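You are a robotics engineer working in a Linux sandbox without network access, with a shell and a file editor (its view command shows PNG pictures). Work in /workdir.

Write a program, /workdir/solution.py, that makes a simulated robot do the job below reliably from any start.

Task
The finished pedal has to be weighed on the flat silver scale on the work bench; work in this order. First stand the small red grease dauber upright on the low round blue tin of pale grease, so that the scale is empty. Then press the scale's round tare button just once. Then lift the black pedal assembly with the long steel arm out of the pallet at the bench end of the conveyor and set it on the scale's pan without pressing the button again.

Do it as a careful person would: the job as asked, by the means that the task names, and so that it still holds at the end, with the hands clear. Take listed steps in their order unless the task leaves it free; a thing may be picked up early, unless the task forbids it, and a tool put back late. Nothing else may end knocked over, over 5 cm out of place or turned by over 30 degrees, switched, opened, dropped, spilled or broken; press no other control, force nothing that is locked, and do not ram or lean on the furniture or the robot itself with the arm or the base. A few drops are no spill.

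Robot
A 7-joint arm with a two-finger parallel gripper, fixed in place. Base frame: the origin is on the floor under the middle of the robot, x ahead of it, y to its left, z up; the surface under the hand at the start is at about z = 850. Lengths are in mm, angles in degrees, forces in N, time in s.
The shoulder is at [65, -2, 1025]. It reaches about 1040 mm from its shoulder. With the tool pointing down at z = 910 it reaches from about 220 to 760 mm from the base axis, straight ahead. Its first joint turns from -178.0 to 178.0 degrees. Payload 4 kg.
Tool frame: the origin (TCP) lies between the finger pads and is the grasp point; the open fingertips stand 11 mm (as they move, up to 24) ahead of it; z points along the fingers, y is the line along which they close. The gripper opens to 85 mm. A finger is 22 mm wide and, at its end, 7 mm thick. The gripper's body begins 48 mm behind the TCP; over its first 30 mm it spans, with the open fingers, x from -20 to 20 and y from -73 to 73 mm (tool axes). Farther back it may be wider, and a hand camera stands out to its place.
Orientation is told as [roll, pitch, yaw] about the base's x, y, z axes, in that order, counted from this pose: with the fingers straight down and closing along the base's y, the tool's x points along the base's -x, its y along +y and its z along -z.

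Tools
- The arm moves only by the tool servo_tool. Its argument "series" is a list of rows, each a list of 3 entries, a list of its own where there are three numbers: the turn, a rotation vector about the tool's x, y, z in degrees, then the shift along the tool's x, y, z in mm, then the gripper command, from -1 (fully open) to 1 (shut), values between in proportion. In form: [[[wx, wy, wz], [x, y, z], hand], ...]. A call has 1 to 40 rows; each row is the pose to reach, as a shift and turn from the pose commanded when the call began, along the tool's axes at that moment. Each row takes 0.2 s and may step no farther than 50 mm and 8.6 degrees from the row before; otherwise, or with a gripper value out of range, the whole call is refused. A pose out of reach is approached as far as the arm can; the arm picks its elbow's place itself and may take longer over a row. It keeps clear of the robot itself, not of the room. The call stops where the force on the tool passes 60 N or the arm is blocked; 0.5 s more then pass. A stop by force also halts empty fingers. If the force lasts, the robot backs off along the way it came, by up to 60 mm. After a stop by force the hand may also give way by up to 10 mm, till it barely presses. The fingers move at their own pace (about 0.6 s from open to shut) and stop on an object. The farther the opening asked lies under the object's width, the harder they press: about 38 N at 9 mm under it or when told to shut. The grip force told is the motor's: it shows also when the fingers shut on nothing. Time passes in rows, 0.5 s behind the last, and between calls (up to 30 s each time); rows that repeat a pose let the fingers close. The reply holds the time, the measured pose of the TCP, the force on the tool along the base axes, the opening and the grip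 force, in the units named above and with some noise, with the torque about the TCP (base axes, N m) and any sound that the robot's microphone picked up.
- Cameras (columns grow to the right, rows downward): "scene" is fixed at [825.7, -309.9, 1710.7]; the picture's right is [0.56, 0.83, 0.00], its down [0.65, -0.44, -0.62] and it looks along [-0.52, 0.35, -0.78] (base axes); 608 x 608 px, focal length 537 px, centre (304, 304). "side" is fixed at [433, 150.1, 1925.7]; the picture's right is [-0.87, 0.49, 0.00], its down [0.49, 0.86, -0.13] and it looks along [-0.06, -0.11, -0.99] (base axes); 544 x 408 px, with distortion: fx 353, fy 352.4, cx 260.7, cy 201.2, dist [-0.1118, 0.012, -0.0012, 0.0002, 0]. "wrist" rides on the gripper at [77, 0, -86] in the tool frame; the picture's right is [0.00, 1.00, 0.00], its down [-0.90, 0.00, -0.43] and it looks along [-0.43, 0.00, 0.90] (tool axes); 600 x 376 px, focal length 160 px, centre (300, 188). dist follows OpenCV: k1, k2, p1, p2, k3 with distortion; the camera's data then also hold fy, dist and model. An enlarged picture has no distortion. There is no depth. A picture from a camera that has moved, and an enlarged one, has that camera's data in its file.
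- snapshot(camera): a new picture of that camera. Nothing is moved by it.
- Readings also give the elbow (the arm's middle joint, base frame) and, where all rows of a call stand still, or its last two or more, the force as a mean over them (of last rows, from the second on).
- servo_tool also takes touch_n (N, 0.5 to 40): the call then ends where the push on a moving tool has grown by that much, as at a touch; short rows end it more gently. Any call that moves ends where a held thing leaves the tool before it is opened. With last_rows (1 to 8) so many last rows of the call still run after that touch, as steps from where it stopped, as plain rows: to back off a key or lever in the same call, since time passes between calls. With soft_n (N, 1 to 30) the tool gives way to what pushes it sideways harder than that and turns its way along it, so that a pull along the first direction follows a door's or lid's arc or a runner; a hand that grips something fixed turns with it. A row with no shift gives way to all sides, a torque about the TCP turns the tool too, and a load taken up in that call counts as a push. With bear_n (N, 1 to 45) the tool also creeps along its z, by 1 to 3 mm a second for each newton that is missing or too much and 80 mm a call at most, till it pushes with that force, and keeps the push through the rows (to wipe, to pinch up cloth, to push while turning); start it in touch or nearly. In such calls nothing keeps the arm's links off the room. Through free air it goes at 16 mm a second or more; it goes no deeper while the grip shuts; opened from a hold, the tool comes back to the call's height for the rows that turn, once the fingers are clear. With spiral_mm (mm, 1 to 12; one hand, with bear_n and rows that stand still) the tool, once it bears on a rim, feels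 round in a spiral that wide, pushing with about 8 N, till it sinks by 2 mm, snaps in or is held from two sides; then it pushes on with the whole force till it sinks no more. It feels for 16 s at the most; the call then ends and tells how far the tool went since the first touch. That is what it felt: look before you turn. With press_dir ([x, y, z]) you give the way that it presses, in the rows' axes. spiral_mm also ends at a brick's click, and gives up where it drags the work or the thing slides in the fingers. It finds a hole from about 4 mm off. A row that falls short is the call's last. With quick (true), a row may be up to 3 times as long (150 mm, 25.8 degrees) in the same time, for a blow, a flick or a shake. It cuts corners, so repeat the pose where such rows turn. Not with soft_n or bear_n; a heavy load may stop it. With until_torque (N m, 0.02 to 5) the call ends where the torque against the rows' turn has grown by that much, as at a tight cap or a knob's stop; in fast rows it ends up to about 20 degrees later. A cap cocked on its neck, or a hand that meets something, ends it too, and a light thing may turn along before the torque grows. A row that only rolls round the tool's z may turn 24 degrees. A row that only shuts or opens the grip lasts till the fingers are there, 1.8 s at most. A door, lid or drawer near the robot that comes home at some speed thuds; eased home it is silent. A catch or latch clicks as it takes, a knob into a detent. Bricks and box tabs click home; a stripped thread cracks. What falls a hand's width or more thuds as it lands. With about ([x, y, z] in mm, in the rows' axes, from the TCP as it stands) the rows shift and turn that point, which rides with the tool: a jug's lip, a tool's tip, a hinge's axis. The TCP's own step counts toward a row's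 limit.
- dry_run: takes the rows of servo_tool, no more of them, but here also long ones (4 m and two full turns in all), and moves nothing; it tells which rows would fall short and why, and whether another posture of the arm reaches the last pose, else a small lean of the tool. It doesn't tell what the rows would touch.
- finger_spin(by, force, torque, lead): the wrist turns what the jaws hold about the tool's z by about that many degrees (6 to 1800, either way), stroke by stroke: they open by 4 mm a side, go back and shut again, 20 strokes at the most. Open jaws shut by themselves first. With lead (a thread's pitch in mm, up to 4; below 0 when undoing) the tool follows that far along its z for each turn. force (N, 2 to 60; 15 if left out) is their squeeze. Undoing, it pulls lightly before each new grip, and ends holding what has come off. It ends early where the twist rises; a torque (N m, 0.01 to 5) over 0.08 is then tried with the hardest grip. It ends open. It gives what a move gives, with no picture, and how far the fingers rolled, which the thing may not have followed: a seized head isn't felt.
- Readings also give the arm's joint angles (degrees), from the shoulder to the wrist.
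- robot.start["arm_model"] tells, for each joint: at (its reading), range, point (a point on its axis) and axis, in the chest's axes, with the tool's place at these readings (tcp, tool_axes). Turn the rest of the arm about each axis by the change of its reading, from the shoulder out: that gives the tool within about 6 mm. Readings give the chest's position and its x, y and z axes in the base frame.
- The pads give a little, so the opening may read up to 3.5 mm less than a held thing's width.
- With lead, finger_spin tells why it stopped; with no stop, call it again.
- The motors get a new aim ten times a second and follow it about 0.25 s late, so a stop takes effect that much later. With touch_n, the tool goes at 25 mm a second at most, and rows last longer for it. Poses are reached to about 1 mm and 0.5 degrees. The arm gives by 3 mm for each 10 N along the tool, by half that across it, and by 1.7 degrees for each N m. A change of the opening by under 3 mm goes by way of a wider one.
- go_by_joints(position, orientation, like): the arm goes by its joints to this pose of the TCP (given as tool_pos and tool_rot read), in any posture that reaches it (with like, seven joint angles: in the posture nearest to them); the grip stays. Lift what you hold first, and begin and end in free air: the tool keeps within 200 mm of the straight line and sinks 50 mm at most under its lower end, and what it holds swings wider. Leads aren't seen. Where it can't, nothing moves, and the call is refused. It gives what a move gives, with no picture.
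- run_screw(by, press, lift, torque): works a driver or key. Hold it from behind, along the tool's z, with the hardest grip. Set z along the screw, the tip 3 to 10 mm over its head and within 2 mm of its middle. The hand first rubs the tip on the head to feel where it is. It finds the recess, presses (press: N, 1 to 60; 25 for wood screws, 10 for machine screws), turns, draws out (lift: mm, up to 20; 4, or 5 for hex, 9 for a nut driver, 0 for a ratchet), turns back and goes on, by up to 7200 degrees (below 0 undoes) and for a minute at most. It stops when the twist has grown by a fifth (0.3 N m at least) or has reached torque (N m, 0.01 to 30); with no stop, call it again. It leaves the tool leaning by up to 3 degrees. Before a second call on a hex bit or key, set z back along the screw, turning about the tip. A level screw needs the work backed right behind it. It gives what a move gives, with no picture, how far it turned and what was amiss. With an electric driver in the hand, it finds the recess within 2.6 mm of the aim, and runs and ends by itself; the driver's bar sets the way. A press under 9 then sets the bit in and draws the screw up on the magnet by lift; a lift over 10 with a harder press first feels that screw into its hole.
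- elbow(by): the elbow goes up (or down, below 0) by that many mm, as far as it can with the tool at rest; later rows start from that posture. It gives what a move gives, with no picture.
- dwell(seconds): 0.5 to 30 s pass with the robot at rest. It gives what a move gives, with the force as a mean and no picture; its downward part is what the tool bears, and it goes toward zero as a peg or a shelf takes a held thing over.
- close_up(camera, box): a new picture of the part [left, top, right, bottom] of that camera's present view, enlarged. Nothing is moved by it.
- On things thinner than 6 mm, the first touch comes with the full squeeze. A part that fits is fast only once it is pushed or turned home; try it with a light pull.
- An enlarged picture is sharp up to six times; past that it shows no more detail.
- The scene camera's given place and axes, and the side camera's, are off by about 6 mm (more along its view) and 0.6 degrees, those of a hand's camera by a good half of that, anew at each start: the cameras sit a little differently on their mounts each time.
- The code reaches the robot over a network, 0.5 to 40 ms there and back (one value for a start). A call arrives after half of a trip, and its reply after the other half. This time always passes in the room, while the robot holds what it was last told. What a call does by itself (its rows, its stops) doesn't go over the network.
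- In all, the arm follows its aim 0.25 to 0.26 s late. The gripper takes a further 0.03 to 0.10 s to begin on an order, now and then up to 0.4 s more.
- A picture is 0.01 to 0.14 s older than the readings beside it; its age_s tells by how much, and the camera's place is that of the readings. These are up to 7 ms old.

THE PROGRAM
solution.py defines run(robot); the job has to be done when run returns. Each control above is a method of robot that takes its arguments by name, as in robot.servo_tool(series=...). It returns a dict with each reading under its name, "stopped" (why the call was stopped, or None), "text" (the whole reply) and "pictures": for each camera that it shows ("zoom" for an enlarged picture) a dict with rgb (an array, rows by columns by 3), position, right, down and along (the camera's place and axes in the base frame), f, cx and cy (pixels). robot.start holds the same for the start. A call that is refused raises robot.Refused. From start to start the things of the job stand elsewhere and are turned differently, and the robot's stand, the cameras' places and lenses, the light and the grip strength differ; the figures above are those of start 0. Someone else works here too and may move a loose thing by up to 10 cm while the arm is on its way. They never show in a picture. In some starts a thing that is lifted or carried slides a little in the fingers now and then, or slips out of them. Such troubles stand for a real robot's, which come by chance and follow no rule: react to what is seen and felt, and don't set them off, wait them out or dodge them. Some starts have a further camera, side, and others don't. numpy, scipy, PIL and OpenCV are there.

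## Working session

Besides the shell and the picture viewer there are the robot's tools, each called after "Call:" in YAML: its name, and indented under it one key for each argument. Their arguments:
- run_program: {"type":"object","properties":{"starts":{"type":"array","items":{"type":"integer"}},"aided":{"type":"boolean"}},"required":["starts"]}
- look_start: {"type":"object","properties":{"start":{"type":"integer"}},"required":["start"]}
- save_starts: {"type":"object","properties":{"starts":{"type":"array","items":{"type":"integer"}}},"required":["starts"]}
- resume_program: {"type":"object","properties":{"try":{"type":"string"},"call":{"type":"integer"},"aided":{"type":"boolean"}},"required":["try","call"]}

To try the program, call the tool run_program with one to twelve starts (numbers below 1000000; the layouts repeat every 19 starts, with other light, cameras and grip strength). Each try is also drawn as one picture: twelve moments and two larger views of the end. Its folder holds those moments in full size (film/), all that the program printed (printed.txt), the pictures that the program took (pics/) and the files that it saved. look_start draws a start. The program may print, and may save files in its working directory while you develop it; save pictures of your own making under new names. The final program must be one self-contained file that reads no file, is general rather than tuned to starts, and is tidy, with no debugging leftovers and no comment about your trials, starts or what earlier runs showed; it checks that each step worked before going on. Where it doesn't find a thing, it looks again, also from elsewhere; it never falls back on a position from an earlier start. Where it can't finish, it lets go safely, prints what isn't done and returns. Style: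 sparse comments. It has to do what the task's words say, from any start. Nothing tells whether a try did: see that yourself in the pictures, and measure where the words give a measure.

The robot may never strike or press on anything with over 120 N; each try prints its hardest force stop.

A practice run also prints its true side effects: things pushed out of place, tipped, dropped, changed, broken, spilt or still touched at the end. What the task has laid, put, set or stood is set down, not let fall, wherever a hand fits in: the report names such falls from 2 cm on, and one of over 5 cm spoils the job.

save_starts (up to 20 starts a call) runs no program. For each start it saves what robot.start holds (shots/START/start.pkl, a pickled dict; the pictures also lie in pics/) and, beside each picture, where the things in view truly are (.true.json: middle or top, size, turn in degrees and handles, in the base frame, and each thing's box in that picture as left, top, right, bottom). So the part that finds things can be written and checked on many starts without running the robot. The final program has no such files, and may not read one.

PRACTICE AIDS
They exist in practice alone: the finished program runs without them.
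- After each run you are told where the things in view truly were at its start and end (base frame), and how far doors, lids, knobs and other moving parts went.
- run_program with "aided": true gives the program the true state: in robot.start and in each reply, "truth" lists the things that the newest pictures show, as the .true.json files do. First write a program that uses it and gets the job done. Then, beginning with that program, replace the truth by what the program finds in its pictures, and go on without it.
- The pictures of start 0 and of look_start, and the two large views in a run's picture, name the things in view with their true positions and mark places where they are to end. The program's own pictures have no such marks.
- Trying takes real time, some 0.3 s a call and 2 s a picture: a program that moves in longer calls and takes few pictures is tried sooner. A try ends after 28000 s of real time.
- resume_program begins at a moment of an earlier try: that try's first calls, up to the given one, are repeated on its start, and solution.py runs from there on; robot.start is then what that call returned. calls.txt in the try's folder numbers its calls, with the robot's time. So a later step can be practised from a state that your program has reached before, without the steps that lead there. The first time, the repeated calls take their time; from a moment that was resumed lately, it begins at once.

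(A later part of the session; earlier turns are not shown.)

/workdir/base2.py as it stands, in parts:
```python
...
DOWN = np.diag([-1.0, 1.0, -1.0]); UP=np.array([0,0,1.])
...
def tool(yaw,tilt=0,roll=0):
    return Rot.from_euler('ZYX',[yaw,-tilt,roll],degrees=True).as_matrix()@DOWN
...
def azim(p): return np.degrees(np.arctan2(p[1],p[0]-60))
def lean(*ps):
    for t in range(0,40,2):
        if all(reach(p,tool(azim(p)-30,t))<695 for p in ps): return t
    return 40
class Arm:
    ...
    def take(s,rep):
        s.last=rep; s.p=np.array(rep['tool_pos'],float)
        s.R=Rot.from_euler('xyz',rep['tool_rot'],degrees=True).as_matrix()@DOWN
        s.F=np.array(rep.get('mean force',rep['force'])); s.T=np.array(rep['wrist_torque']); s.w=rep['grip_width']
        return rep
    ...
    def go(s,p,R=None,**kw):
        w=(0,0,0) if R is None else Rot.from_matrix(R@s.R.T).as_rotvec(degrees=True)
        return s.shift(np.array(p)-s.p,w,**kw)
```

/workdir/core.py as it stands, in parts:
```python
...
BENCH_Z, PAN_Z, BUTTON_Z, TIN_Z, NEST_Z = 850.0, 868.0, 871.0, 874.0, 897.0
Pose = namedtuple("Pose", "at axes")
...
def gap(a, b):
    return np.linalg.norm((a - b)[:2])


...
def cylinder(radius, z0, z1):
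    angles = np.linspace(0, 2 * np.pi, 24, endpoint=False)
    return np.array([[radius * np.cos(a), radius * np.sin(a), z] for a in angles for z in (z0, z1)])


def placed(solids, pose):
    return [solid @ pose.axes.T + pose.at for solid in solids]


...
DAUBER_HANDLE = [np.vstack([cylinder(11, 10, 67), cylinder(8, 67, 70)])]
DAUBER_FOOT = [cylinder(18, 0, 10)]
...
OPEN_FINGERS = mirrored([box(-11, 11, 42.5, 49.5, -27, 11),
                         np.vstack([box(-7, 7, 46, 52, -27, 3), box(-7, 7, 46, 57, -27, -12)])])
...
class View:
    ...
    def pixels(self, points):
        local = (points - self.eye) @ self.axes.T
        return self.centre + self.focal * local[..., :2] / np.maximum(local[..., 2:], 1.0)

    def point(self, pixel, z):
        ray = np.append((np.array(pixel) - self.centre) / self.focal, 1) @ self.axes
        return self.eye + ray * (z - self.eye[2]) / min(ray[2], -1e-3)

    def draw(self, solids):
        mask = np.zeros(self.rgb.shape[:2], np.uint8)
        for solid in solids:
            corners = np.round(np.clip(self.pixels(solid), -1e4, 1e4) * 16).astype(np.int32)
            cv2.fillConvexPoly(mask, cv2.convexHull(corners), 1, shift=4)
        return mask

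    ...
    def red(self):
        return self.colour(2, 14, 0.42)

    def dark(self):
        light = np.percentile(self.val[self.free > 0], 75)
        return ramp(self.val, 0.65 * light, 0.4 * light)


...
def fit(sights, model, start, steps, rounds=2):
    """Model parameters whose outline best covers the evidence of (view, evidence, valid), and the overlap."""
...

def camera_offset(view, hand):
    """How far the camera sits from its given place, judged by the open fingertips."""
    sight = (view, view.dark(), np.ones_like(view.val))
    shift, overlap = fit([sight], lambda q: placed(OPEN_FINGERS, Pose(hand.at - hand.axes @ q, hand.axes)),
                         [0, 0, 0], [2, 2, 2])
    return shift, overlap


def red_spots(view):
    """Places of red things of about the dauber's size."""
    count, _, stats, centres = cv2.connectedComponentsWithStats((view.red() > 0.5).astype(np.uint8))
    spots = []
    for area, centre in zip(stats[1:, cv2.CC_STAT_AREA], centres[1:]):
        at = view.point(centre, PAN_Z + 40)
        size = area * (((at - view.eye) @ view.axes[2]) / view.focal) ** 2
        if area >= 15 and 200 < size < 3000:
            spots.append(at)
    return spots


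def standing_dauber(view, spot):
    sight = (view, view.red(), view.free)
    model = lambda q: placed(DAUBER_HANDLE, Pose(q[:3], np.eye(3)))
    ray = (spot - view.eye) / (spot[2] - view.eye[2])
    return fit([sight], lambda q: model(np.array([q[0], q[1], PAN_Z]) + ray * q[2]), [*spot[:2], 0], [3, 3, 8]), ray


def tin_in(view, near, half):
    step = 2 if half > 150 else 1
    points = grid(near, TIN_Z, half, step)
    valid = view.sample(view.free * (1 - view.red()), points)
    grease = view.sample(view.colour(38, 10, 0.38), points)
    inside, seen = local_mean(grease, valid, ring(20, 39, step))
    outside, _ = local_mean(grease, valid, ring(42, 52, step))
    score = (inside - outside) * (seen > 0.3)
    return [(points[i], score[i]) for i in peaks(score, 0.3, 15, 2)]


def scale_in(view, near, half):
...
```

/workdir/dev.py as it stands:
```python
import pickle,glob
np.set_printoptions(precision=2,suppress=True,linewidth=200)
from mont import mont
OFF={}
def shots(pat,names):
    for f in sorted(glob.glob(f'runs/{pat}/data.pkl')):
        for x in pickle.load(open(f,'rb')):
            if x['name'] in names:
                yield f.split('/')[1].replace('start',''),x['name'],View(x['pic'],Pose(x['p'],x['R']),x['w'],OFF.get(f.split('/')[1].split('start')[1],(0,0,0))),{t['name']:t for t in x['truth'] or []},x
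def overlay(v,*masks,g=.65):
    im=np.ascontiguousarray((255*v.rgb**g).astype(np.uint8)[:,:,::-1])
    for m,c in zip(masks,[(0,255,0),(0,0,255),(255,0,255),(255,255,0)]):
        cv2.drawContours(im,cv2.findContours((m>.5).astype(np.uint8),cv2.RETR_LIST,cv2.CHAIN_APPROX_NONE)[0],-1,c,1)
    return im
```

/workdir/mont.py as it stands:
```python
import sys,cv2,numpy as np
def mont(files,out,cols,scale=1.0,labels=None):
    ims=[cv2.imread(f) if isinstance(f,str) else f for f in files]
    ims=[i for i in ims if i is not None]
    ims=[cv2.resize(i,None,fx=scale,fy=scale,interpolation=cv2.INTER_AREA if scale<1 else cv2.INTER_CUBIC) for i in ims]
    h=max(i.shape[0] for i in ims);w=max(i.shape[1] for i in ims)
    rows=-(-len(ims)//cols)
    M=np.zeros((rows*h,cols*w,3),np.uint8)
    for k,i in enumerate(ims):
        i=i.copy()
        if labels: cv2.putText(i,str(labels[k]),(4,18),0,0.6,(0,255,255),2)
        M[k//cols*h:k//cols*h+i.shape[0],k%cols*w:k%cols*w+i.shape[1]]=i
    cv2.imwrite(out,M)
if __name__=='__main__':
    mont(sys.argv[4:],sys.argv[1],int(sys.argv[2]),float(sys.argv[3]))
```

View /workdir/v/a.png

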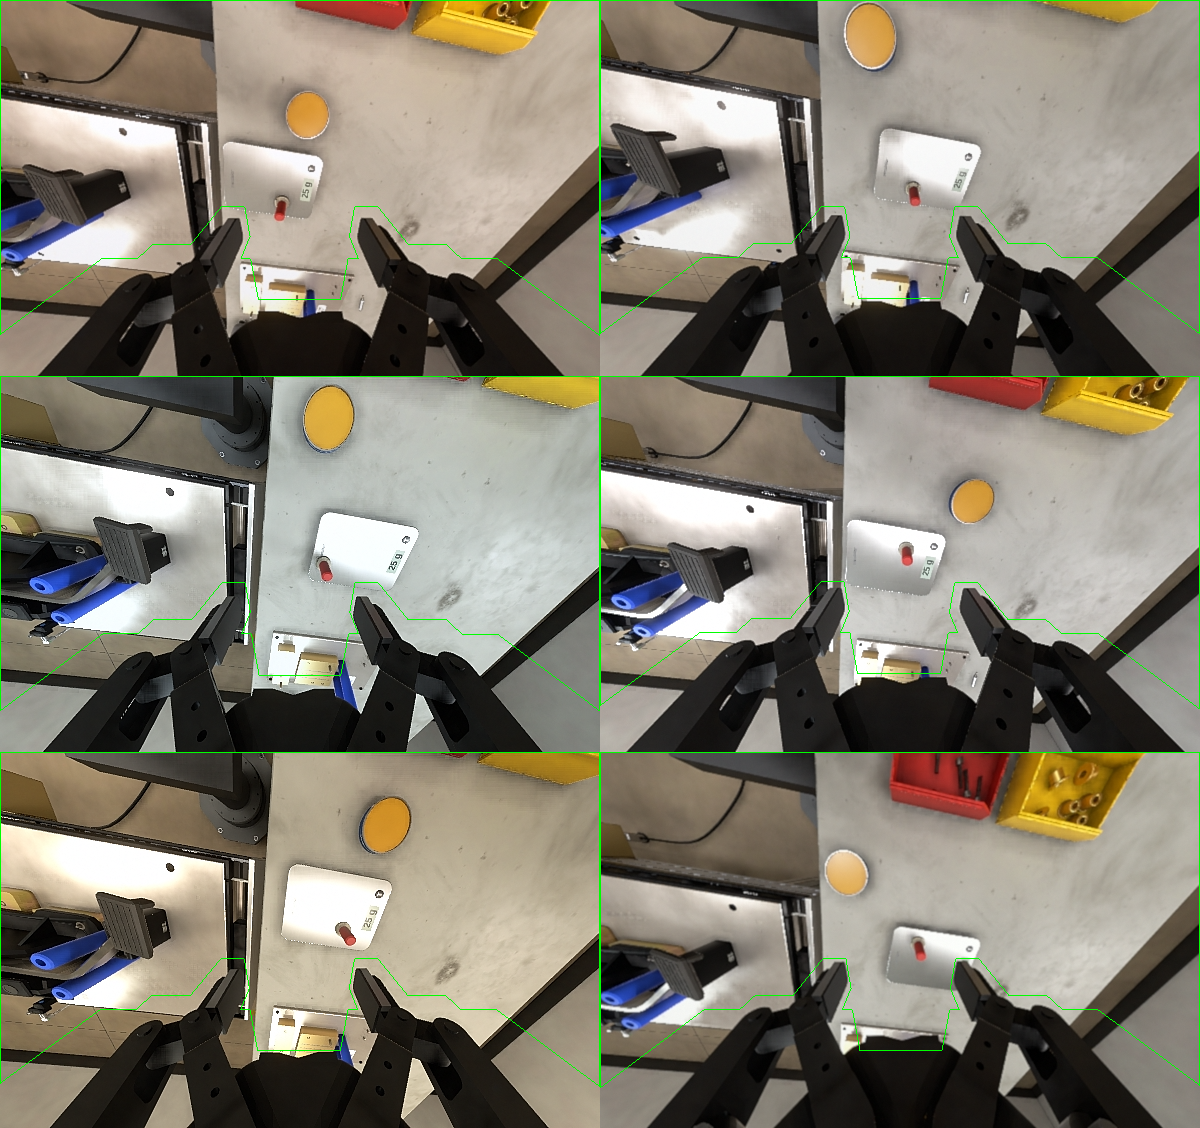

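```bash
cd /workdir && ls runs | tr '\n' ' '; echo; for r in 013_start25 015_start25; do echo == $r; cat runs/$r/printed.txt | head -12; tail -22 runs/$r/log.txt | cut -c1-170; done
```

```text
002_start4 003_start4 004_start4 005_start4 006_start4 007_start4 008_start4 009_start4 010_start0 010_start1 010_start10 010_start14 010_start15 010_start2 010_start3 010_start5 010_start6 010_start7 010_start8 010_start9 011_start9 012_start9 013_start19 013_start20 013_start21 013_start22 013_start23 013_start24 013_start25 013_start26 013_start27 013_start28 013_start29 013_start30 014_start23 015_start21 015_start23 015_start25 015_start29 015_start30 015_start31 015_start32 015_start33 015_start34 015_start35 015_start36 015_start37 016_start30 017_start35 018_start40 
== 013_start25
LOST pedal carry 64.7 [ 568.7   28.3 1144.9]
[322. 482. 909.] [ 545. -212.  955.]
near 25.0 [519.  513.9 906.4] [ 0.6 -0.4  0.4] [ 0.03 -0.04  0.  ] 0.0 14.5 []
press 28.8 [518.3 514.8 893.8] [-0.4 -0.5  1.3] [0.   0.   0.04] 0.0 11.0 ['heard: click', 'stopped in row 16: the force on the tool changed by as much as was asked; t']
up 30.7 [516.4 515.2 992.8] [ 0.4  0.7 -0.6] [-0.04  0.02  0.02] 0.0 15.1 []
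up 32.5 [ 412.6  411.3 1099. ] [ 0.2 -0.5  1.1] [0.   0.02 0.01] 0.0 15.0 []
over 36.2 [ 567.1 -132.4 1111.2] [ 0.5 -0.3  0.4] [-0.04  0.01  0.01] 69.7 0.1 []
over 37.6 [ 571.4 -113.4 1056.9] [ 0.1   0.38 -0.46] [ 0.   -0.03 -0.03] 50.0 0.0 []
over 38.8 [ 568.1 -106.8 1035.1] [-0.17 -0.05 -0.64] [ 0.    0.01 -0.01] 18.0 0.0 []
down 40.9 [ 568.7 -100.1 1014.3] [-0.6  0.2 -0.6] [-0.01 -0.04  0.03] 18.0 0.0 ['stopped in row 8: the force on the tool changed by as much as was asked; th']
shut 42.6 [ 568.2 -100.5 1014.5] [-3.54  0.58  0.88] [0.02 0.15 0.06] 11.7 20.4 []
null 44.0 [ 568.2 -100.5 1014.5] [ 0.08  0.11 -0.08] [-0.01  0.09  0.02] 11.7 21.5 []
take 45.9 [ 567.8 -100.4 1015.8] [ -0.56  -0.73 -14.8 ] [-0.15 -0.09  0.07] 11.7 20.8 []
rise 47.9 [ 568.6  -99.8 1018.3] [ -1.22  -0.61 -14.93] [-0.18 -0.05  0.05] 11.7 20.9 []
rise 49.8 [ 569.4  -99.7 1021. ] [ -1.81  -0.06 -14.63] [-0.13  0.02  0.06] 11.7 20.7 []
rise 51.8 [ 568.6 -100.2 1023.5] [ -0.91   0.78 -14.88] [ 0.04 -0.11  0.04] 11.7 20.6 []
rise 53.7 [ 567.5 -100.6 1026.7] [ -0.58   1.13 -14.89] [ 0.04 -0.06  0.04] 11.7 21.1 []
rise 55.6 [ 568.1 -100.4 1030.4] [ -0.49  -0.03 -13.92] [-0.11 -0.09  0.03] 11.7 20.0 []
rise 57.6 [ 568.4 -100.2 1032.9] [ -0.18  -0.16 -14.48] [-0.08 -0.1  -0.01] 11.7 20.7 []
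rise 59.5 [ 569.   -99.9 1036.7] [ -0.5   -0.07 -13.67] [-0.07 -0.12 -0.01] 12.4 20.8 []
lift 62.9 [ 566.9 -101.9 1143.7] [ -0.09   0.06 -14.45] [ 0.04 -0.1  -0.05] 12.8 21.0 []
   moved pedal assembly [ 575. -148.  955.] [ 578. -158. 1097.] 18 -179.0 at pedal_high
carry 64.7 [ 568.7   28.3 1144.9] [ 0.8  1.9 -0.9] [-0.27  0.05  0.03] 0.0 16.9 ['stopped in row 7: the held thing left the tool; the commanded pose is now t']
   moved pedal assembly [ 578. -158. 1097.] [ 545. -212.  955.] 0 158.0 at lost
== 015_start25
JAM
rise 57.2 [568.1 -93.4 989.4] [ 0.2 -1.4  0.7] [ 0.04  0.07 -0.01] 12.2 20.6 ['stopped in row 3: the force on the tool changed by'] REL [  7. -55. -34.] 0
rise 58.1 [568.1 -93.4 989.4] [ 0.1 -0.4 -1.7] [-0.07 -0.16  0.01] 12.2 20.8 ['stopped in row 2: the force on the tool changed by'] REL [  7. -55. -34.] 0
rise 59.5 [568.1 -93.4 989.4] [0.6 0.6 0. ] [ 0.01 -0.03 -0.04] 12.2 20.9 ['stopped in row 4: the force on the tool changed by'] REL [  7. -55. -34.] 0
rise 60.5 [568.1 -93.4 989.4] [-1.2 -0.3 -1.3] [-0.04 -0.21 -0.02] 12.2 20.1 ['stopped in row 3: the force on the tool changed by'] REL [  7. -55. -34.] 0
rise 61.6 [568.1 -93.4 989.4] [ 4.   0.  -1.3] [ 0.   -0.07 -0.02] 12.2 20.8 ['stopped in row 3: the force on the tool changed by'] REL [  7. -55. -34.] 0
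rise 62.9 [568.1 -93.4 989.4] [ 0.4 -0.6  0.7] [-0.01 -0.11 -0.02] 12.2 20.2 ['stopped in row 4: the force on the tool changed by'] REL [  7. -55. -34.] 0
rise 63.9 [568.1 -93.4 989.4] [ 0.7 -0.2 -1.1] [-0.07 -0.19  0.02] 12.2 20.8 ['stopped in row 2: the force on the tool changed by'] REL [  7. -55. -34.] 0
rise 64.9 [568.1 -93.4 989.4] [-0.3 -0.8 -1. ] [-0.06 -0.17  0.01] 12.2 20.6 ['stopped in row 2: the force on the tool changed by'] REL [  7. -55. -34.] 0
rise 65.9 [568.1 -93.4 989.4] [-0.9  0.   0.5] [ 0.    0.03 -0.03] 12.2 21.0 ['stopped in row 2: the force on the tool changed by'] REL [  7. -55. -34.] 0
rise 67.0 [568.1 -93.4 989.4] [ 1.9 -0.9 -1. ] [-0.02 -0.11  0.  ] 12.2 20.5 ['stopped in row 3: the force on the tool changed by'] REL [  7. -55. -34.] 0
rise 67.9 [568.  -93.4 989.4] [ 2.1 -0.9 -1.4] [-0.04 -0.16 -0.01] 12.2 20.1 ['stopped in row 2: the force on the tool changed by'] REL [  7. -55. -34.] 0
rise 69.2 [568.1 -93.4 989.4] [ 3.3 -1.3 -0.7] [0.02 0.   0.05] 12.2 20.8 ['stopped in row 3: the force on the tool changed by'] REL [  7. -55. -34.] 0
rise 70.5 [568.1 -93.4 989.4] [ 2.9 -1.  -1.6] [-0.14 -0.24  0.03] 12.2 20.2 ['stopped in row 4: the force on the tool changed by'] REL [  7. -55. -34.] 0
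rise 71.4 [568.1 -93.4 989.4] [ 3.2 -0.4 -0.6] [-0.05  0.01 -0.02] 12.2 20.5 ['stopped in row 2: the force on the tool changed by'] REL [  7. -55. -34.] 0
rise 72.6 [568.  -93.4 989.4] [ 4.9 -0.4 -1.2] [ 0.01 -0.02  0.  ] 12.2 20.8 ['stopped in row 3: the force on the tool changed by'] REL [  7. -55. -34.] 0
rise 73.5 [568.  -93.5 989.4] [ 3.8  0.1 -0.2] [ 0.02 -0.17 -0.06] 12.2 20.9 ['stopped in row 2: the force on the tool changed by'] REL [  7. -54. -34.] 0
rise 74.4 [568.  -93.5 989.4] [ 3.2 -1.2  0.5] [ 0.05 -0.17 -0.06] 12.2 20.5 ['stopped in row 2: the force on the tool changed by'] REL [  7. -54. -34.] 0
rise 75.4 [568.  -93.5 989.4] [ 3.2  1.  -0.9] [0.02 0.03 0.  ] 12.2 20.2 ['stopped in row 2: the force on the tool changed by'] REL [  7. -54. -34.] 0
rise 76.8 [568.  -93.5 989.4] [ 4.7  0.3 -1.5] [-0.1  -0.05 -0.05] 12.2 20.9 ['stopped in row 4: the force on the tool changed by'] REL [  7. -54. -34.] 0
rise 77.8 [568.  -93.5 989.4] [2.9 0.8 0.7] [ 0.03 -0.02 -0.05] 12.2 21.1 ['stopped in row 2: the force on the tool changed by'] REL [  7. -54. -34.] 0
rise 79.2 [568.  -93.5 989.4] [ 3.2 -1.9 -1.7] [-0.06 -0.14 -0.05] 12.2 20.5 ['stopped in row 4: the force on the tool changed by'] REL [  7. -54. -34.] 0
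rise 80.4 [568.  -93.5 989.4] [ 3.6 -1.7  1.2] [0.04 0.03 0.04] 12.2 21.0 ['stopped in row 3: the force on the tool changed by'] REL [  7. -54. -34.] 0
```

```bash
cd /workdir && python - <<'E'
import re
s=open('core.py').read()
i=s.index('def camera_offset'); 
s=s[:i]+'''def red_spots(view):
    """Pixels of red things of about the dauber's size."""
    _, _, stats, centres = cv2.connectedComponentsWithStats((view.red() > 0.5).astype(np.uint8))
    for area, centre in zip(stats[1:, cv2.CC_STAT_AREA], centres[1:]):
        depth = (view.point(centre, PAN_Z + 30) - view.eye) @ view.axes[2]
        if area >= 15 and 200 < area * (depth / view.focal) ** 2 < 3500:
            yield centre


def standing(q, z):
    return Pose(np.array([q[0], q[1], z]), np.eye(3))


def standing_dauber(view, spot, z):
    q, overlap = fit([(view, view.red(), view.free)], lambda q: placed(DAUBER_HANDLE, standing(q, z)),
                     view.point(spot, z + 42)[:2], [3, 3])
    return standing(q, z), overlap


'''+s[s.index('def tin_in'):]
open('core.py','w').write(s)
E
cat > t.py <<'E'
exec(open('core.py').read()); exec(open('dev.py').read())
import time
for pat,names in [('01[35]_*',['survey']),('01*',['dauber_far']),('01[35]_*',['dauber_near']),('01[35]_*',['dauber_in']),('01[35]_*',['placed']),('015_start33',['lost'])]:
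    E=[];t0=time.time()
    for n,s,v,T,x in shots(pat,names):
        if 'grease dauber' not in T: print('  not in view',n); continue
        D=np.array(T['grease dauber']['centre']); z=D[2]-35
        sp=list(red_spots(v))
        if not sp: print('  none',n,s); continue
        sp.sort(key=lambda c:gap(v.point(c,903),D))
        r=[standing_dauber(v,sp[0],zz) for zz in (z,z-18)]
        oth=[(v.point(c,903).round(),round(standing_dauber(v,c,868)[1],2)) for c in sp[1:]]
        E.append([*(r[0][0].at-D)[:2],r[0][1],r[0][1]-r[1][1]])
        if oth or gap(r[0][0].at,D)>7 or r[0][1]<.75: print('  ',n,s,np.array(E[-1]),oth)
    E=np.array(E); print(names,len(E),'mean',E.mean(0),'sd',E.std(0),'min',E.min(0),'max',E.max(0),round((time.time()-t0)/len(E),2))
E
python t.py
```

```text
   013_19 survey [ 7.23  0.36  0.79 -0.08] []
   013_20 survey [ 6.27  3.52  0.72 -0.07] []
   013_21 survey [ 7.11  1.12  0.71 -0.08] []
   013_22 survey [-2.21  3.96  0.7  -0.08] []
   013_23 survey [ 4.91  1.3   0.72 -0.08] [(array([113., 577., 903.]), np.float32(0.86))]
   013_24 survey [ 1.96 -2.75  0.66 -0.07] []
   013_26 survey [ 3.2   4.7   0.74 -0.07] []
   013_27 survey [ 5.26 -0.79  0.7  -0.08] []
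   013_28 survey [-3.29  0.31  0.72 -0.08] []
   013_29 survey [ 6.48  2.45  0.65 -0.07] []
   015_21 survey [ 7.39  1.99  0.7  -0.08] []
   015_23 survey [ 3.35  1.32  0.71 -0.09] [(array([113., 577., 903.]), np.float32(0.84))]
   015_25 survey [ 8.95  1.31  0.76 -0.08] []
   015_29 survey [ 6.28  2.22  0.64 -0.08] []
   015_31 survey [11.52 -1.79  0.56 -0.06] []
   015_32 survey [ 6.67 -2.33  0.69 -0.09] []
   015_33 survey [-0.5   3.05  0.52 -0.06] []
   015_34 survey [-13.91   3.8    0.     0.  ] []
   015_35 survey [ 8.45  0.75  0.88 -0.03] []
   015_36 survey [ 9.74 -0.55  0.97  0.  ] []
   015_37 survey [ 9.97  1.69  0.76 -0.07] []
['survey'] 24 mean [ 4.36  0.72  0.7  -0.07] sd [5.29 2.37 0.17 0.02] min [-13.91  -4.01   0.    -0.09] max [11.52  4.7   0.97  0.  ] 0.11
   010_1 dauber_far [ 0.3  -1.57  0.74 -0.12] []
   010_14 dauber_far [ 1.92  1.82  0.67 -0.12] []
   010_14 dauber_far [ 1.    1.87  0.59 -0.11] []
   010_2 dauber_far [ 0.6   1.45  0.71 -0.13] []
   010_5 dauber_far [ 1.29  2.91  0.72 -0.13] []
   010_8 dauber_far [-3.77 -2.95  0.65 -0.11] []
['dauber_far'] 16 mean [ 2.27  0.76  0.78 -0.11] sd [2.56 2.21 0.09 0.03] min [-3.77 -2.96  0.59 -0.14] max [ 6.43  3.67  0.89 -0.04] 0.13
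   015_25 dauber_near [7.02 0.67 0.92 0.06] []
   015_31 dauber_near [11.44 -1.77  0.85 -0.02] []
   015_34 dauber_near [6.92 7.07 0.89 0.02] []
   015_35 dauber_near [ 7.58  0.1   0.9  -0.05] []
   015_37 dauber_near [7.56 1.32 0.92 0.05] []
['dauber_near'] 26 mean [3.65 0.48 0.9  0.  ] sd [3.2  1.96 0.04 0.07] min [-2.41 -3.09  0.78 -0.17] max [11.44  7.07  0.95  0.11] 0.12
   013_25 dauber_in [7.24 0.77 0.95 0.14] []
   013_29 dauber_in [6.91 2.17 0.89 0.06] []
   015_25 dauber_in [7.6  0.74 0.94 0.13] []
   015_29 dauber_in [7.1  2.2  0.88 0.05] []
   015_31 dauber_in [12.79 -1.18  0.74  0.02] []
   015_32 dauber_in [ 7.47 -0.6   0.9   0.07] []
   015_34 dauber_in [6.98 7.66 0.92 0.11] []
   015_35 dauber_in [ 7.11 -0.12  0.92 -0.05] []
   015_37 dauber_in [7.85 2.13 0.94 0.12] []
['dauber_in'] 24 mean [4.8  0.73 0.89 0.06] sd [3.33 2.02 0.06 0.08] min [-1.94 -2.48  0.74 -0.09] max [12.79  7.66  0.98  0.19] 0.13
   013_20 placed [ 1.04  1.92  0.74 -0.14] []
   013_24 placed [ 1.72  0.53  0.68 -0.15] []
   013_25 placed [ 8.31  4.27  0.82 -0.13] [(array([140., 532., 903.]), np.float32(0.79))]
   013_27 placed [ 3.22 -1.39  0.72 -0.15] []
   013_28 placed [ 1.09  2.67  0.74 -0.15] []
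   013_30 placed [ 8.18 -0.35  0.71 -0.14] []
   015_25 placed [ 8.35  3.87  0.81 -0.13] [(array([138., 530., 903.]), np.float32(0.79))]
   015_30 placed [ 7.22 -0.31  0.7  -0.14] []
   015_31 placed [13.31  6.32  0.79 -0.16] []
   015_32 placed [ 7.34  1.48  0.76 -0.14] []
   015_34 placed [ 7.33 12.56  0.8  -0.14] []
   015_37 placed [ 7.47  5.17  0.79 -0.15] []
['placed'] 22 mean [ 4.69  2.96  0.77 -0.14] sd [3.42 2.82 0.04 0.01] min [-3.12 -1.39  0.68 -0.16] max [13.31 12.56  0.82 -0.11] 0.11
  none 015_33 lost/workdir/t.py:15: RuntimeWarning: Mean of empty slice.
  E=np.array(E); print(names,len(E),'mean',E.mean(0),'sd',E.std(0),'min',E.min(0),'max',E.max(0),round((time.time()-t0)/len(E),2))
numpy/_core/_methods.py:144: RuntimeWarning: invalid value encountered in scalar divide
  ret = ret.dtype.type(ret / rcount)
numpy/_core/_methods.py:222: RuntimeWarning: Degrees of freedom <= 0 for slice
  ret = _var(a, axis=axis, dtype=dtype, out=out, ddof=ddof,
numpy/_core/_methods.py:180: RuntimeWarning: invalid value encountered in divide
  arrmean = um.true_divide(arrmean, div, out=arrmean,
numpy/_core/_methods.py:214: RuntimeWarning: invalid value encountered in scalar divide
  ret = ret.dtype.type(ret / rcount)
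Traceback (most recent call last):
  File "/workdir/t.py", line 15, in <module>
    E=np.array(E); print(names,len(E),'mean',E.mean(0),'sd',E.std(0),'min',E.min(0),'max',E.max(0),round((time.time()-t0)/len(E),2))
                                                                           ~~~~~^^^
ValueError: zero-size array to reduction operation minimum which has no identity
```

```bash
cd /workdir && cat > t.py <<'E'
exec(open('core.py').read()); exec(open('dev.py').read())
ims=[]
for n,s,v,T,x in shots('015_start3[1-4]',['dauber_near','dauber_in','placed']):
    if n=='015_33' or 'grease dauber' not in T: continue
    D=np.array(T['grease dauber']['centre']); z=D[2]-35
    sp=sorted(red_spots(v),key=lambda c:gap(v.point(c,903),D))
    p,o=standing_dauber(v,sp[0],z)
    im=overlay(v,v.draw(placed(DAUBER_HANDLE+DAUBER_FOOT,p)),v.red(),g=.8)
    c=v.pixels(D).astype(int); im=cv2.copyMakeBorder(im,100,100,100,100,0)[c[1]:c[1]+200,c[0]:c[0]+200]
    ims.append(im)
mont(ims[:9],'v/a.png',3,1.7)
E
python t.py
```

```text
(no output)
```

View /workdir/v/a.png

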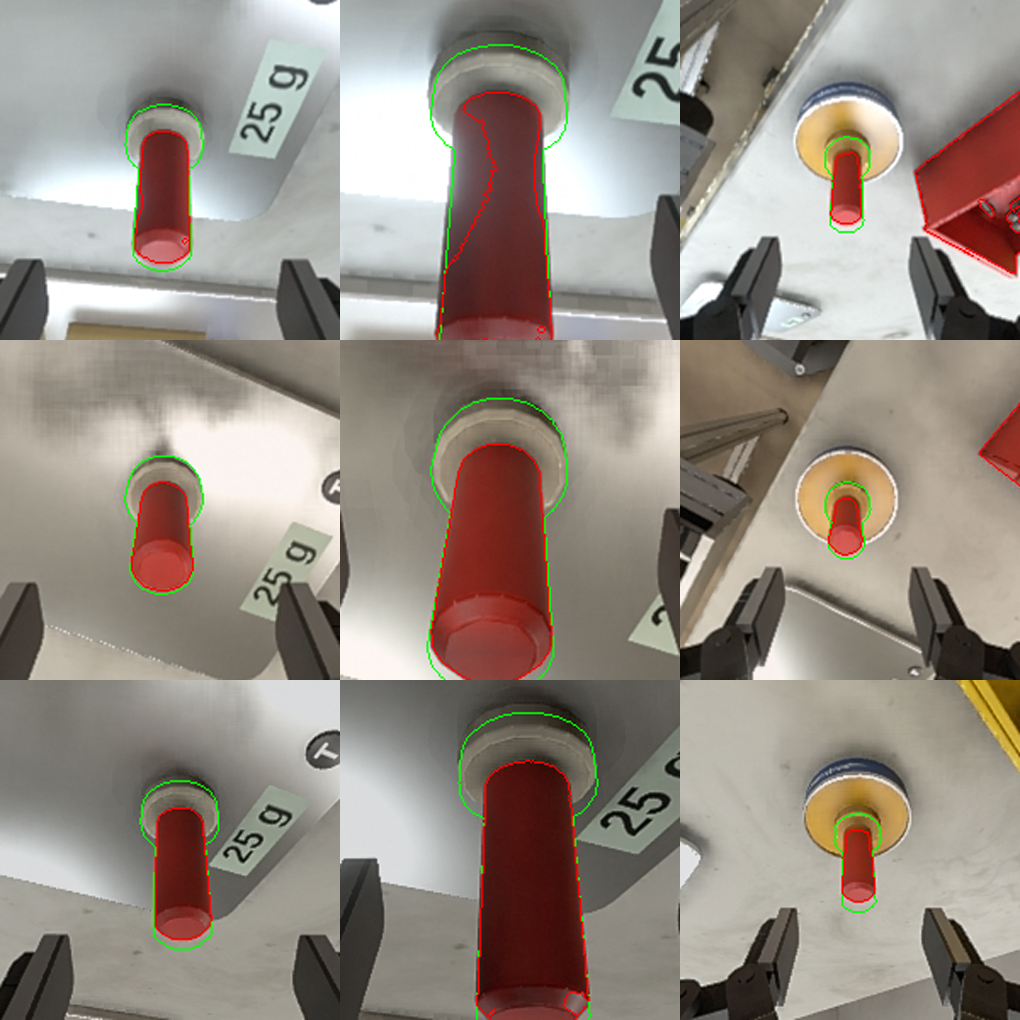

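```bash
cd /workdir && sed -i 's/return self.colour(2, 14, 0.42)/return self.colour(0, 14, 0.36)/' core.py && cat > t.py <<'E'
exec(open('core.py').read()); exec(open('dev.py').read())
S=[]
for n,s,v,T,x in shots('01[35]_*',['dauber_near','dauber_in']):
    if 'grease dauber' not in T: continue
    D=np.array(T['grease dauber']['centre']); z=D[2]-35
    sp=sorted(red_spots(v),key=lambda c:gap(v.point(c,903),D))
    S.append((n,v,sp[0],D,z,x))
for z0,z1,r in [(13,70,11),(16,70,11),(18,70,11),(20,70,11),(16,68,10.6),(18,70,10.6)]:
    DAUBER_HANDLE=[np.vstack([cylinder(r,z0,z1-3),cylinder(r-3,z1-3,z1)])]
    E=[]
    for n,v,c,D,z,x in S[::2]:
        p,o=standing_dauber(v,c,z); p2,o2=standing_dauber(v,c,z-18); p3,o3=standing_dauber(v,c,z+18)
        E.append([*(x['R'].T@(p.at-D+[0,0,35]))[:2],o,o-o2,o-o3])
    E=np.array(E); print(z0,z1,r,'mean',E.mean(0),'sd',E.std(0),'min',E.min(0),'max',E.max(0))
E
python t.py
```

```text
13 70 11 mean [-3.46 -0.66  0.92  0.08  0.29] sd [3.05 1.9  0.06 0.08 0.07] min [-10.22  -3.5    0.82  -0.06   0.06] max [2.84 4.07 0.99 0.25 0.39]
16 70 11 mean [-2.47 -0.73  0.92  0.08  0.29] sd [3.42 1.92 0.05 0.07 0.07] min [-10.13  -3.76   0.79  -0.05   0.06] max [4.22 3.83 0.97 0.19 0.4 ]
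18 70 11 mean [-1.92 -0.77  0.92  0.08  0.29] sd [3.73 1.91 0.05 0.07 0.07] min [-10.19  -4.4    0.79  -0.03   0.04] max [5.63 3.69 0.97 0.23 0.4 ]
20 70 11 mean [-1.52 -0.78  0.91  0.07  0.28] sd [4.03 1.99 0.04 0.06 0.07] min [-10.17  -5.04   0.79  -0.03   0.  ] max [7.12 3.79 0.96 0.2  0.4 ]
16 68 10.6 mean [-2.75 -0.63  0.91  0.11  0.22] sd [3.48 1.99 0.05 0.05 0.09] min [-8.63 -3.48  0.77  0.    0.01] max [4.68 4.15 0.97 0.21 0.39]
18 70 10.6 mean [-1.41 -0.72  0.92  0.11  0.27] sd [3.41 2.01 0.05 0.06 0.08] min [-7.61 -4.31  0.78  0.02  0.02] max [5.99 3.91 0.97 0.22 0.42]
```

```bash
cd /workdir && cat base2.py > solution.py && cat >> solution.py <<'E'
def run(robot):
    a=Arm(robot); data=[]
    def keep(name,r):
        data.append(dict(name=name,pic=list(r['pictures'].values())[0],truth=r.get('truth'),p=a.p.copy(),R=a.R.copy(),w=a.w))
        return {t['name']:t for t in r.get('truth',[])}
    def zoom(name,X,half):
        d=a.R.T@(np.array(X)-a.p)-[77,0,-86]; z=d@[-.4305,0,.9026]
        uv=np.array([300+160.4*d[1]/z,188+160.4*(d@[-.9026,0,-.4305])/z]); h=min(188,half*160.4/z)
        u=np.clip(uv[0],h*1.596,600-h*1.596); v=np.clip(uv[1],h,376-h)
        return keep(name,robot.close_up(camera='wrist',box=[int(max(0,u-h*1.596)),int(max(0,v-h)),int(min(600,u+h*1.596)),int(min(376,v+h))]))
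    def joints(p,yaw,tilt):
        az=azim(p)
        a.take(robot.go_by_joints(position=list(p),orientation=Rot.from_matrix(tool(yaw,tilt)@DOWN).as_euler('xyz',degrees=True).tolist(),like=[az,25,0,60,0,95,180-az+yaw]))
    a.go([a.p[0],a.p[1],max(a.p[2],1150)])
    joints([360,480,1150],10,8)
    T=keep('survey',robot.snapshot(camera='wrist'))
    keep('fingers',robot.close_up(camera='wrist',box=[210,170,390,283]))
    B=np.array(T['parts scale tare button']['centre'])
    for k,(dy,dz,off) in enumerate([(-30,140,40),(-120,140,0),(-30,140,-40)]):
        p=B+[0,0,dz]-off*tool(azim(B)+dy)[:,0]
        a.go(p,tool(azim(p)+dy,lean(p) if dy==-30 else 0),hold=3); zoom('button',B,80)
        if k==0: keep('fingers',robot.close_up(camera='wrist',box=[210,170,390,283]))
    a.go([400,400,1150],tool(0,0))
    joints([560,-130,1150],-90,0)
    T=keep('pedal_far',robot.snapshot(camera='wrist'))
    P=np.array(T['pedal assembly']['centre'])
    a.go(P+[-7,-40,150],tool(-90,-10),hold=3); zoom('pedal_mid',P,150)
    a.go(P+[-7,66,100],tool(-90,-25),hold=3); zoom('pedal_near',P,150)
    pickle.dump(data,open('data.pkl','wb'))
E
```

```text
(no output)
```

Call:
run_program:
  starts: [22,25,28,31,32,34,35]
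  aided: true

```text
start 22: the program ran to its end; ended at 23 s after 18 calls; force stops 0; side effects: none; picture: runs/019_start22/film.png
truly, at the start (base frame, mm): grease dauber middle [411.0, 421.0, 903.0], turned -84.0 degrees; grease tin middle [291.0, 532.0, 862.0], turned 126.0 degrees; parts scale tare button middle [395.0, 482.0, 869.0], slid to -0.0 (shut 0.0, open 2.0); pedal assembly middle [575.0, -148.0, 955.0], turned 180.0 degrees; parts scale pan top [450.0, 378.0, 868.0], turned 180.0 degrees; pedal arm middle [522.0, -16.0, 992.0], turned to -0.0 degrees (shut 0.0, open 13.0); black block middle [507.0, 47.0, 918.0], turned 180.0 degrees; fixture pallet middle [585.0, -50.0, 921.0], turned 180.0 degrees; parts scale middle [450.0, 396.0, 859.0], turned 180.0 degrees
truly, at the end (base frame, mm): grease dauber middle [411.0, 421.0, 903.0], turned -84.0 degrees; grease tin middle [291.0, 532.0, 862.0], turned 126.0 degrees; parts scale tare button middle [395.0, 482.0, 869.0], slid to -0.0 (shut 0.0, open 2.0); pedal assembly middle [575.0, -148.0, 955.0], turned 180.0 degrees; parts scale pan top [450.0, 378.0, 868.0], turned 180.0 degrees; pedal arm middle [522.0, -16.0, 992.0], turned to -0.0 degrees (shut 0.0, open 13.0); fixture pallet middle [585.0, -50.0, 921.0], turned 180.0 degrees; black block middle [507.0, 47.0, 918.0], turned 180.0 degrees
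truly, parts that move: parts scale tare button slides from 0 (shut) to 2 (open) mm: -0 at the start, -0 to -0 on the way, -0 at the end; pedal arm turns from 0 (shut) to 13 (open) degrees: -0 at the start, -0 to -0 on the way, -0 at the end

start 25: the program ran to its end; ended at 22 s after 18 calls; force stops 0; side effects: none; picture: runs/019_start25/film.png
truly, at the start (base frame, mm): grease dauber middle [560.0, 490.0, 903.0], turned -26.0 degrees; grease tin middle [321.0, 481.0, 862.0], turned -88.0 degrees; parts scale tare button middle [520.0, 516.0, 869.0], slid to -0.0 (shut 0.0, open 2.0); pedal assembly middle [575.0, -148.0, 955.0], turned 180.0 degrees; parts scale pan top [575.0, 412.0, 868.0], turned 180.0 degrees; pedal arm middle [522.0, -16.0, 992.0], turned to -0.0 degrees (shut 0.0, open 13.0); black block middle [507.0, 47.0, 918.0], turned 180.0 degrees; fixture pallet middle [585.0, -50.0, 921.0], turned 180.0 degrees
truly, at the end (base frame, mm): grease dauber middle [560.0, 490.0, 903.0], turned -26.0 degrees; grease tin middle [321.0, 481.0, 862.0], turned -88.0 degrees; parts scale tare button middle [520.0, 516.0, 869.0], slid to -0.0 (shut 0.0, open 2.0); pedal assembly middle [575.0, -148.0, 955.0], turned 180.0 degrees; parts scale pan top [575.0, 412.0, 868.0], turned 180.0 degrees; pedal arm middle [522.0, -16.0, 992.0], turned to -0.0 degrees (shut 0.0, open 13.0); fixture pallet middle [585.0, -50.0, 921.0], turned 180.0 degrees; black block middle [507.0, 47.0, 918.0], turned 180.0 degrees
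truly, parts that move: parts scale tare button slides from 0 (shut) to 2 (open) mm: -0 at the start, -0 to -0 on the way, -0 at the end; pedal arm turns from 0 (shut) to 13 (open) degrees: -0 at the start, -0 to -0 on the way, -0 at the end

start 28: the program ran to its end; ended at 22 s after 18 calls; force stops 0; side effects: none; picture: runs/019_start28/film.png
truly, at the start (base frame, mm): grease dauber middle [443.0, 435.0, 903.0], turned 17.0 degrees; grease tin middle [235.0, 675.0, 862.0], turned -144.0 degrees; parts scale tare button middle [395.0, 577.0, 869.0], slid to -0.0 (shut 0.0, open 2.0); pedal assembly middle [575.0, -148.0, 955.0], turned 180.0 degrees; parts scale pan top [450.0, 473.0, 868.0], turned 180.0 degrees; line direction switch middle [-75.0, 500.0, 947.0], turned to -40.0 degrees (shut -40.0, open 40.0); parts bin middle [80.0, 490.0, 885.0], turned 180.0 degrees; cap screw middle [69.0, 471.0, 859.0], turned 98.0 degrees; cap screw middle [115.0, 491.0, 859.0], turned -12.0 degrees; cap screw middle [82.0, 514.0, 859.0], turned 112.0 degrees; cap screw middle [93.0, 529.0, 859.0], turned -70.0 degrees; cap screw middle [46.0, 533.0, 859.0], turned 4.0 degrees; far belt button middle [-75.0, 585.0, 943.0], slid to -0.0 (shut 0.0, open 4.0); cap screw middle [98.0, 553.0, 859.0], turned -82.0 degrees; ram switch middle [-170.0, 500.0, 947.0], turned to -40.0 degrees (shut -40.0, open 40.0); near belt button middle [-170.0, 585.0, 943.0], slid to -0.0 (shut 0.0, open 4.0)
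truly, at the end (base frame, mm): grease dauber middle [443.0, 435.0, 903.0], turned 17.0 degrees; grease tin middle [235.0, 675.0, 862.0], turned -144.0 degrees; parts scale tare button middle [395.0, 577.0, 869.0], slid to -0.0 (shut 0.0, open 2.0); pedal assembly middle [575.0, -148.0, 955.0], turned 180.0 degrees; parts scale pan top [450.0, 473.0, 868.0], turned 180.0 degrees; pedal arm middle [522.0, -16.0, 992.0], turned to -0.0 degrees (shut 0.0, open 13.0); fixture pallet middle [585.0, -50.0, 921.0], turned 180.0 degrees; black block middle [507.0, 47.0, 918.0], turned 180.0 degrees
truly, parts that move: parts scale tare button slides from 0 (shut) to 2 (open) mm: -0 at the start, -0 to -0 on the way, -0 at the end; line direction switch turns from -40 (shut) to 40 (open) degrees: -40 at the start, -40 to -40 on the way, -40 at the end; far belt button slides from 0 (shut) to 4 (open) mm: -0 at the start, -0 to -0 on the way, -0 at the end; ram switch turns from -40 (shut) to 40 (open) degrees: -40 at the start, -40 to -40 on the way, -40 at the end; near belt button slides from 0 (shut) to 4 (open) mm: -0 at the start, -0 to -0 on the way, -0 at the end; pedal arm turns from 0 (shut) to 13 (open) degrees: -0 at the start, -0 to -0 on the way, -0 at the end

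start 31: the program ran to its end; ended at 20 s after 18 calls; force stops 0; side effects: none; picture: runs/019_start31/film.png
truly, at the start (base frame, mm): grease dauber middle [627.0, 471.0, 903.0], turned 44.0 degrees; grease tin middle [187.0, 327.0, 862.0], turned -16.0 degrees; parts scale tare button middle [552.0, 516.0, 869.0], slid to -0.0 (shut 0.0, open 2.0); pedal assembly middle [625.0, -148.0, 955.0], turned 180.0 degrees; parts scale pan top [607.0, 412.0, 868.0], turned 180.0 degrees; parts bin middle [130.0, 490.0, 885.0], turned 180.0 degrees; cap screw middle [165.0, 491.0, 859.0], turned -12.0 degrees; cap screw middle [119.0, 471.0, 859.0], turned 98.0 degrees; cap screw middle [132.0, 514.0, 859.0], turned 112.0 degrees; cap screw middle [143.0, 529.0, 859.0], turned -70.0 degrees; line direction switch middle [-25.0, 500.0, 947.0], turned to -40.0 degrees (shut -40.0, open 40.0); cap screw middle [148.0, 553.0, 859.0], turned -82.0 degrees; cap screw middle [96.0, 533.0, 859.0], turned 4.0 degrees; pivot bush middle [166.0, 678.0, 864.0], turned 139.0 degrees; parts bin middle [130.0, 690.0, 885.0], turned 180.0 degrees; ram switch middle [-120.0, 500.0, 947.0], turned to -40.0 degrees (shut -40.0, open 40.0)
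truly, at the end (base frame, mm): grease dauber middle [627.0, 471.0, 903.0], turned 44.0 degrees; grease tin middle [187.0, 327.0, 862.0], turned -16.0 degrees; parts scale tare button middle [552.0, 516.0, 869.0], slid to -0.0 (shut 0.0, open 2.0); pedal assembly middle [625.0, -148.0, 955.0], turned 180.0 degrees; parts scale pan top [607.0, 412.0, 868.0], turned 180.0 degrees; pedal arm middle [572.0, -16.0, 992.0], turned to -0.0 degrees (shut 0.0, open 13.0); fixture pallet middle [635.0, -50.0, 921.0], turned 180.0 degrees; black block middle [557.0, 47.0, 918.0], turned 180.0 degrees
truly, parts that move: parts scale tare button slides from 0 (shut) to 2 (open) mm: -0 at the start, -0 to -0 on the way, -0 at the end; line direction switch turns from -40 (shut) to 40 (open) degrees: -40 at the start, -40 to -40 on the way, -40 at the end; ram switch turns from -40 (shut) to 40 (open) degrees: -40 at the start, -40 to -40 on the way, -40 at the end; pedal arm turns from 0 (shut) to 13 (open) degrees: -0 at the start, -0 to -0 on the way, -0 at the end

start 32: the program ran to its end; ended at 22 s after 18 calls; force stops 0; side effects: none; picture: runs/019_start32/film.png
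truly, at the start (base frame, mm): grease dauber middle [398.0, 438.0, 903.0], turned -35.0 degrees; grease tin middle [225.0, 331.0, 862.0], turned -172.0 degrees; parts scale tare button middle [364.0, 516.0, 869.0], slid to -0.0 (shut 0.0, open 2.0); pedal assembly middle [575.0, -148.0, 955.0], turned 180.0 degrees; parts scale pan top [419.0, 412.0, 868.0], turned -180.0 degrees; pedal arm middle [522.0, -16.0, 992.0], turned to -0.0 degrees (shut 0.0, open 13.0); black block middle [507.0, 47.0, 918.0], turned 180.0 degrees; parts scale middle [419.0, 430.0, 859.0], turned -180.0 degrees
truly, at the end (base frame, mm): grease dauber middle [398.0, 438.0, 903.0], turned -35.0 degrees; grease tin middle [225.0, 331.0, 862.0], turned -172.0 degrees; parts scale tare button middle [364.0, 516.0, 869.0], slid to -0.0 (shut 0.0, open 2.0); pedal assembly middle [575.0, -148.0, 955.0], turned 180.0 degrees; parts scale pan top [419.0, 412.0, 868.0], turned -180.0 degrees; pedal arm middle [522.0, -16.0, 992.0], turned to -0.0 degrees (shut 0.0, open 13.0); fixture pallet middle [585.0, -50.0, 921.0], turned -180.0 degrees; black block middle [507.0, 47.0, 918.0], turned 180.0 degrees
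truly, parts that move: parts scale tare button slides from 0 (shut) to 2 (open) mm: -0 at the start, -0 to -0 on the way, -0 at the end; pedal arm turns from 0 (shut) to 13 (open) degrees: -0 at the start, -0 to -0 on the way, -0 at the end

start 34: the program ran to its end; ended at 22 s after 18 calls; force stops 0; side effects: none; picture: runs/019_start34/film.png
truly, at the start (base frame, mm): grease dauber middle [496.0, 574.0, 903.0], turned 34.0 degrees; grease tin middle [292.0, 715.0, 862.0], turned 17.0 degrees; parts scale tare button middle [445.0, 619.0, 869.0], slid to -0.0 (shut 0.0, open 2.0); pedal assembly middle [625.0, -148.0, 955.0], turned 180.0 degrees; parts scale pan top [500.0, 515.0, 868.0], turned 180.0 degrees; line direction switch middle [-25.0, 500.0, 947.0], turned to -40.0 degrees (shut -40.0, open 40.0); ram switch middle [-120.0, 500.0, 947.0], turned to -40.0 degrees (shut -40.0, open 40.0); far belt button middle [-25.0, 585.0, 943.0], slid to -0.0 (shut 0.0, open 4.0); parts bin middle [130.0, 490.0, 885.0], turned 180.0 degrees; cap screw middle [119.0, 471.0, 859.0], turned 98.0 degrees; near belt button middle [-120.0, 585.0, 943.0], slid to -0.0 (shut 0.0, open 4.0); cap screw middle [132.0, 514.0, 859.0], turned 112.0 degrees; cap screw middle [96.0, 533.0, 859.0], turned 4.0 degrees; cap screw middle [165.0, 491.0, 859.0], turned -12.0 degrees; cap screw middle [143.0, 529.0, 859.0], turned -70.0 degrees; cap screw middle [148.0, 553.0, 859.0], turned -82.0 degrees
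truly, at the end (base frame, mm): grease dauber middle [496.0, 574.0, 903.0], turned 34.0 degrees; grease tin middle [292.0, 715.0, 862.0], turned 17.0 degrees; parts scale tare button middle [445.0, 619.0, 869.0], slid to -0.0 (shut 0.0, open 2.0); pedal assembly middle [625.0, -148.0, 955.0], turned 180.0 degrees; parts scale pan top [500.0, 515.0, 868.0], turned 180.0 degrees; pedal arm middle [572.0, -16.0, 992.0], turned to -0.0 degrees (shut 0.0, open 13.0); fixture pallet middle [635.0, -50.0, 921.0], turned 180.0 degrees; black block middle [557.0, 47.0, 918.0], turned 180.0 degrees
truly, parts that move: parts scale tare button slides from 0 (shut) to 2 (open) mm: -0 at the start, -0 to -0 on the way, -0 at the end; line direction switch turns from -40 (shut) to 40 (open) degrees: -40 at the start, -40 to -40 on the way, -40 at the end; ram switch turns from -40 (shut) to 40 (open) degrees: -40 at the start, -40 to -40 on the way, -40 at the end; far belt button slides from 0 (shut) to 4 (open) mm: -0 at the start, -0 to -0 on the way, -0 at the end; near belt button slides from 0 (shut) to 4 (open) mm: -0 at the start, -0 to -0 on the way, -0 at the end; line start button slides from 0 (shut) to 4 (open) mm: -0 at the start, -0 to -0 on the way, -0 at the end; pedal arm turns from 0 (shut) to 13 (open) degrees: -0 at the start, -0 to -0 on the way, -0 at the end

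start 35: the program ran to its end; ended at 21 s after 18 calls; force stops 0; side effects: none; picture: runs/019_start35/film.png
truly, at the start (base frame, mm): grease dauber middle [467.0, 493.0, 903.0], turned -152.0 degrees; grease tin middle [288.0, 451.0, 862.0], turned -148.0 degrees; parts scale tare button middle [395.0, 619.0, 869.0], slid to -0.0 (shut 0.0, open 2.0); pedal assembly middle [575.0, -148.0, 955.0], turned 180.0 degrees; parts scale pan top [450.0, 515.0, 868.0], turned 180.0 degrees; pedal arm middle [522.0, -16.0, 992.0], turned to -0.0 degrees (shut 0.0, open 13.0); black block middle [507.0, 47.0, 918.0], turned 180.0 degrees; fixture pallet middle [585.0, -50.0, 921.0], turned 180.0 degrees
truly, at the end (base frame, mm): grease dauber middle [467.0, 493.0, 903.0], turned -152.0 degrees; grease tin middle [288.0, 451.0, 862.0], turned -148.0 degrees; parts scale tare button middle [395.0, 619.0, 869.0], slid to -0.0 (shut 0.0, open 2.0); pedal assembly middle [575.0, -148.0, 955.0], turned 180.0 degrees; parts scale pan top [450.0, 515.0, 868.0], turned 180.0 degrees; pedal arm middle [522.0, -16.0, 992.0], turned to -0.0 degrees (shut 0.0, open 13.0); fixture pallet middle [585.0, -50.0, 921.0], turned 180.0 degrees; black block middle [507.0, 47.0, 918.0], turned 180.0 degrees
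truly, parts that move: parts scale tare button slides from 0 (shut) to 2 (open) mm: -0 at the start, -0 to -0 on the way, -0 at the end; pedal arm turns from 0 (shut) to 13 (open) degrees: -0 at the start, -0 to -0 on the way, -0 at the end
```

```bash
cd /workdir && cat > t.py <<'E'
exec(open('core.py').read()); exec(open('dev.py').read())
from scipy.optimize import least_squares
import collections
O=collections.defaultdict(list)
for n,s,v,T,x in shots('019*',['button']):
    B=np.array(T['parts scale tare button']['centre']); B[2]=871
    r=scale_in(v,B,60)[0]
    O[n].append((v,v.pixels(r[2]),B,x['R']))
    print(n,round(r[0],3),round(r[1],2),r[2]-B,r[3],end=' | ')
    if len(O[n])==3: print()
TRUE={}
for n,o in O.items():
    f=lambda q:np.concatenate([v.pixels(B-R@q)-px for v,px,B,R in o])
    r=least_squares(f,[0,0,0]); TRUE[n[4:]]=r.x; print(n,r.x,r.fun.std())
pickle.dump(TRUE,open('true_off.pkl','wb'))
ims=[]
for n,s,v,T,x in shots('019*',['fingers']):
    h=Pose(x['p']-x['R']@TRUE[n[4:]],x['R'])
    ims.append(overlay(v,v.draw(placed(OPEN_FINGERS,h)),v.dark()))
mont(ims[0:12:2],'v/a.png',2,1)
E
python t.py
```

```text
019_22 0.054 0.29 [  2.25 -53.25   0.  ] -88.0 | 019_22 0.065 0.26 [  7.5  -38.25   0.  ] -95.0 | 019_22 0.064 0.23 [ 17.25 -54.75   0.  ] -43.0 | 
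019_25 0.12 0.35 [40.5  -0.75  0.  ] -3.0 | 019_25 0.106 0.37 [39.75 -2.25  0.  ] -29.0 | 019_25 0.13 0.36 [41.25 -1.5   0.  ] 7.0 | 
019_28 0.044 0.74 [-2.25 -2.25  0.  ] 1.0 | 019_28 0.052 0.75 [-2.25  3.75  0.  ] 0.0 | 019_28 0.052 0.72 [-4.5  -2.25  0.  ] 1.0 | 
019_31 0.059 0.3 [44.25 -2.25  0.  ] -22.0 | 019_31 0.043 0.66 [ 2.25 -4.5   0.  ] -1.0 | 019_31 0.042 0.19 [ 54.75 -43.5    0.  ] -36.0 | 
019_32 0.065 0.13 [ 14.25 -43.5    0.  ] -25.0 | 019_32 0.054 0.69 [-0.75 -5.25  0.  ] 0.0 | 019_32 0.053 0.77 [ 5.25 -1.5   0.  ] 1.0 | 
019_34 0.099 0.13 [ 46.5  -15.75   0.  ] 0.0 | 019_34 0.068 0.15 [ 54.75 -45.     0.  ] -52.0 | 019_34 0.103 0.19 [ 41.25 -17.25   0.  ] 12.0 | 
019_35 0.057 0.99 [6. 3. 0.] 1.0 | 019_35 0.053 0.92 [ 5.25 -1.5   0.  ] 0.0 | 019_35 0.058 0.63 [3.  1.5 0. ] 0.0 | 
019_22 [-11.74  32.33  39.44] 52.21378164392297
019_25 [ 41.4    3.53 -21.36] 24.11113589295485
019_28 [-2.98  0.19 -4.16] 0.919782227081128
019_31 [ 36.21  32.25 -47.54] 41.63639617707562
019_32 [-9.83 15.43 29.99] 33.438893827078296
019_34 [ 39.43  37.96 -18.29] 17.03239267756246
019_35 [ 6.    0.55 -6.62] 0.4376048487837637
```

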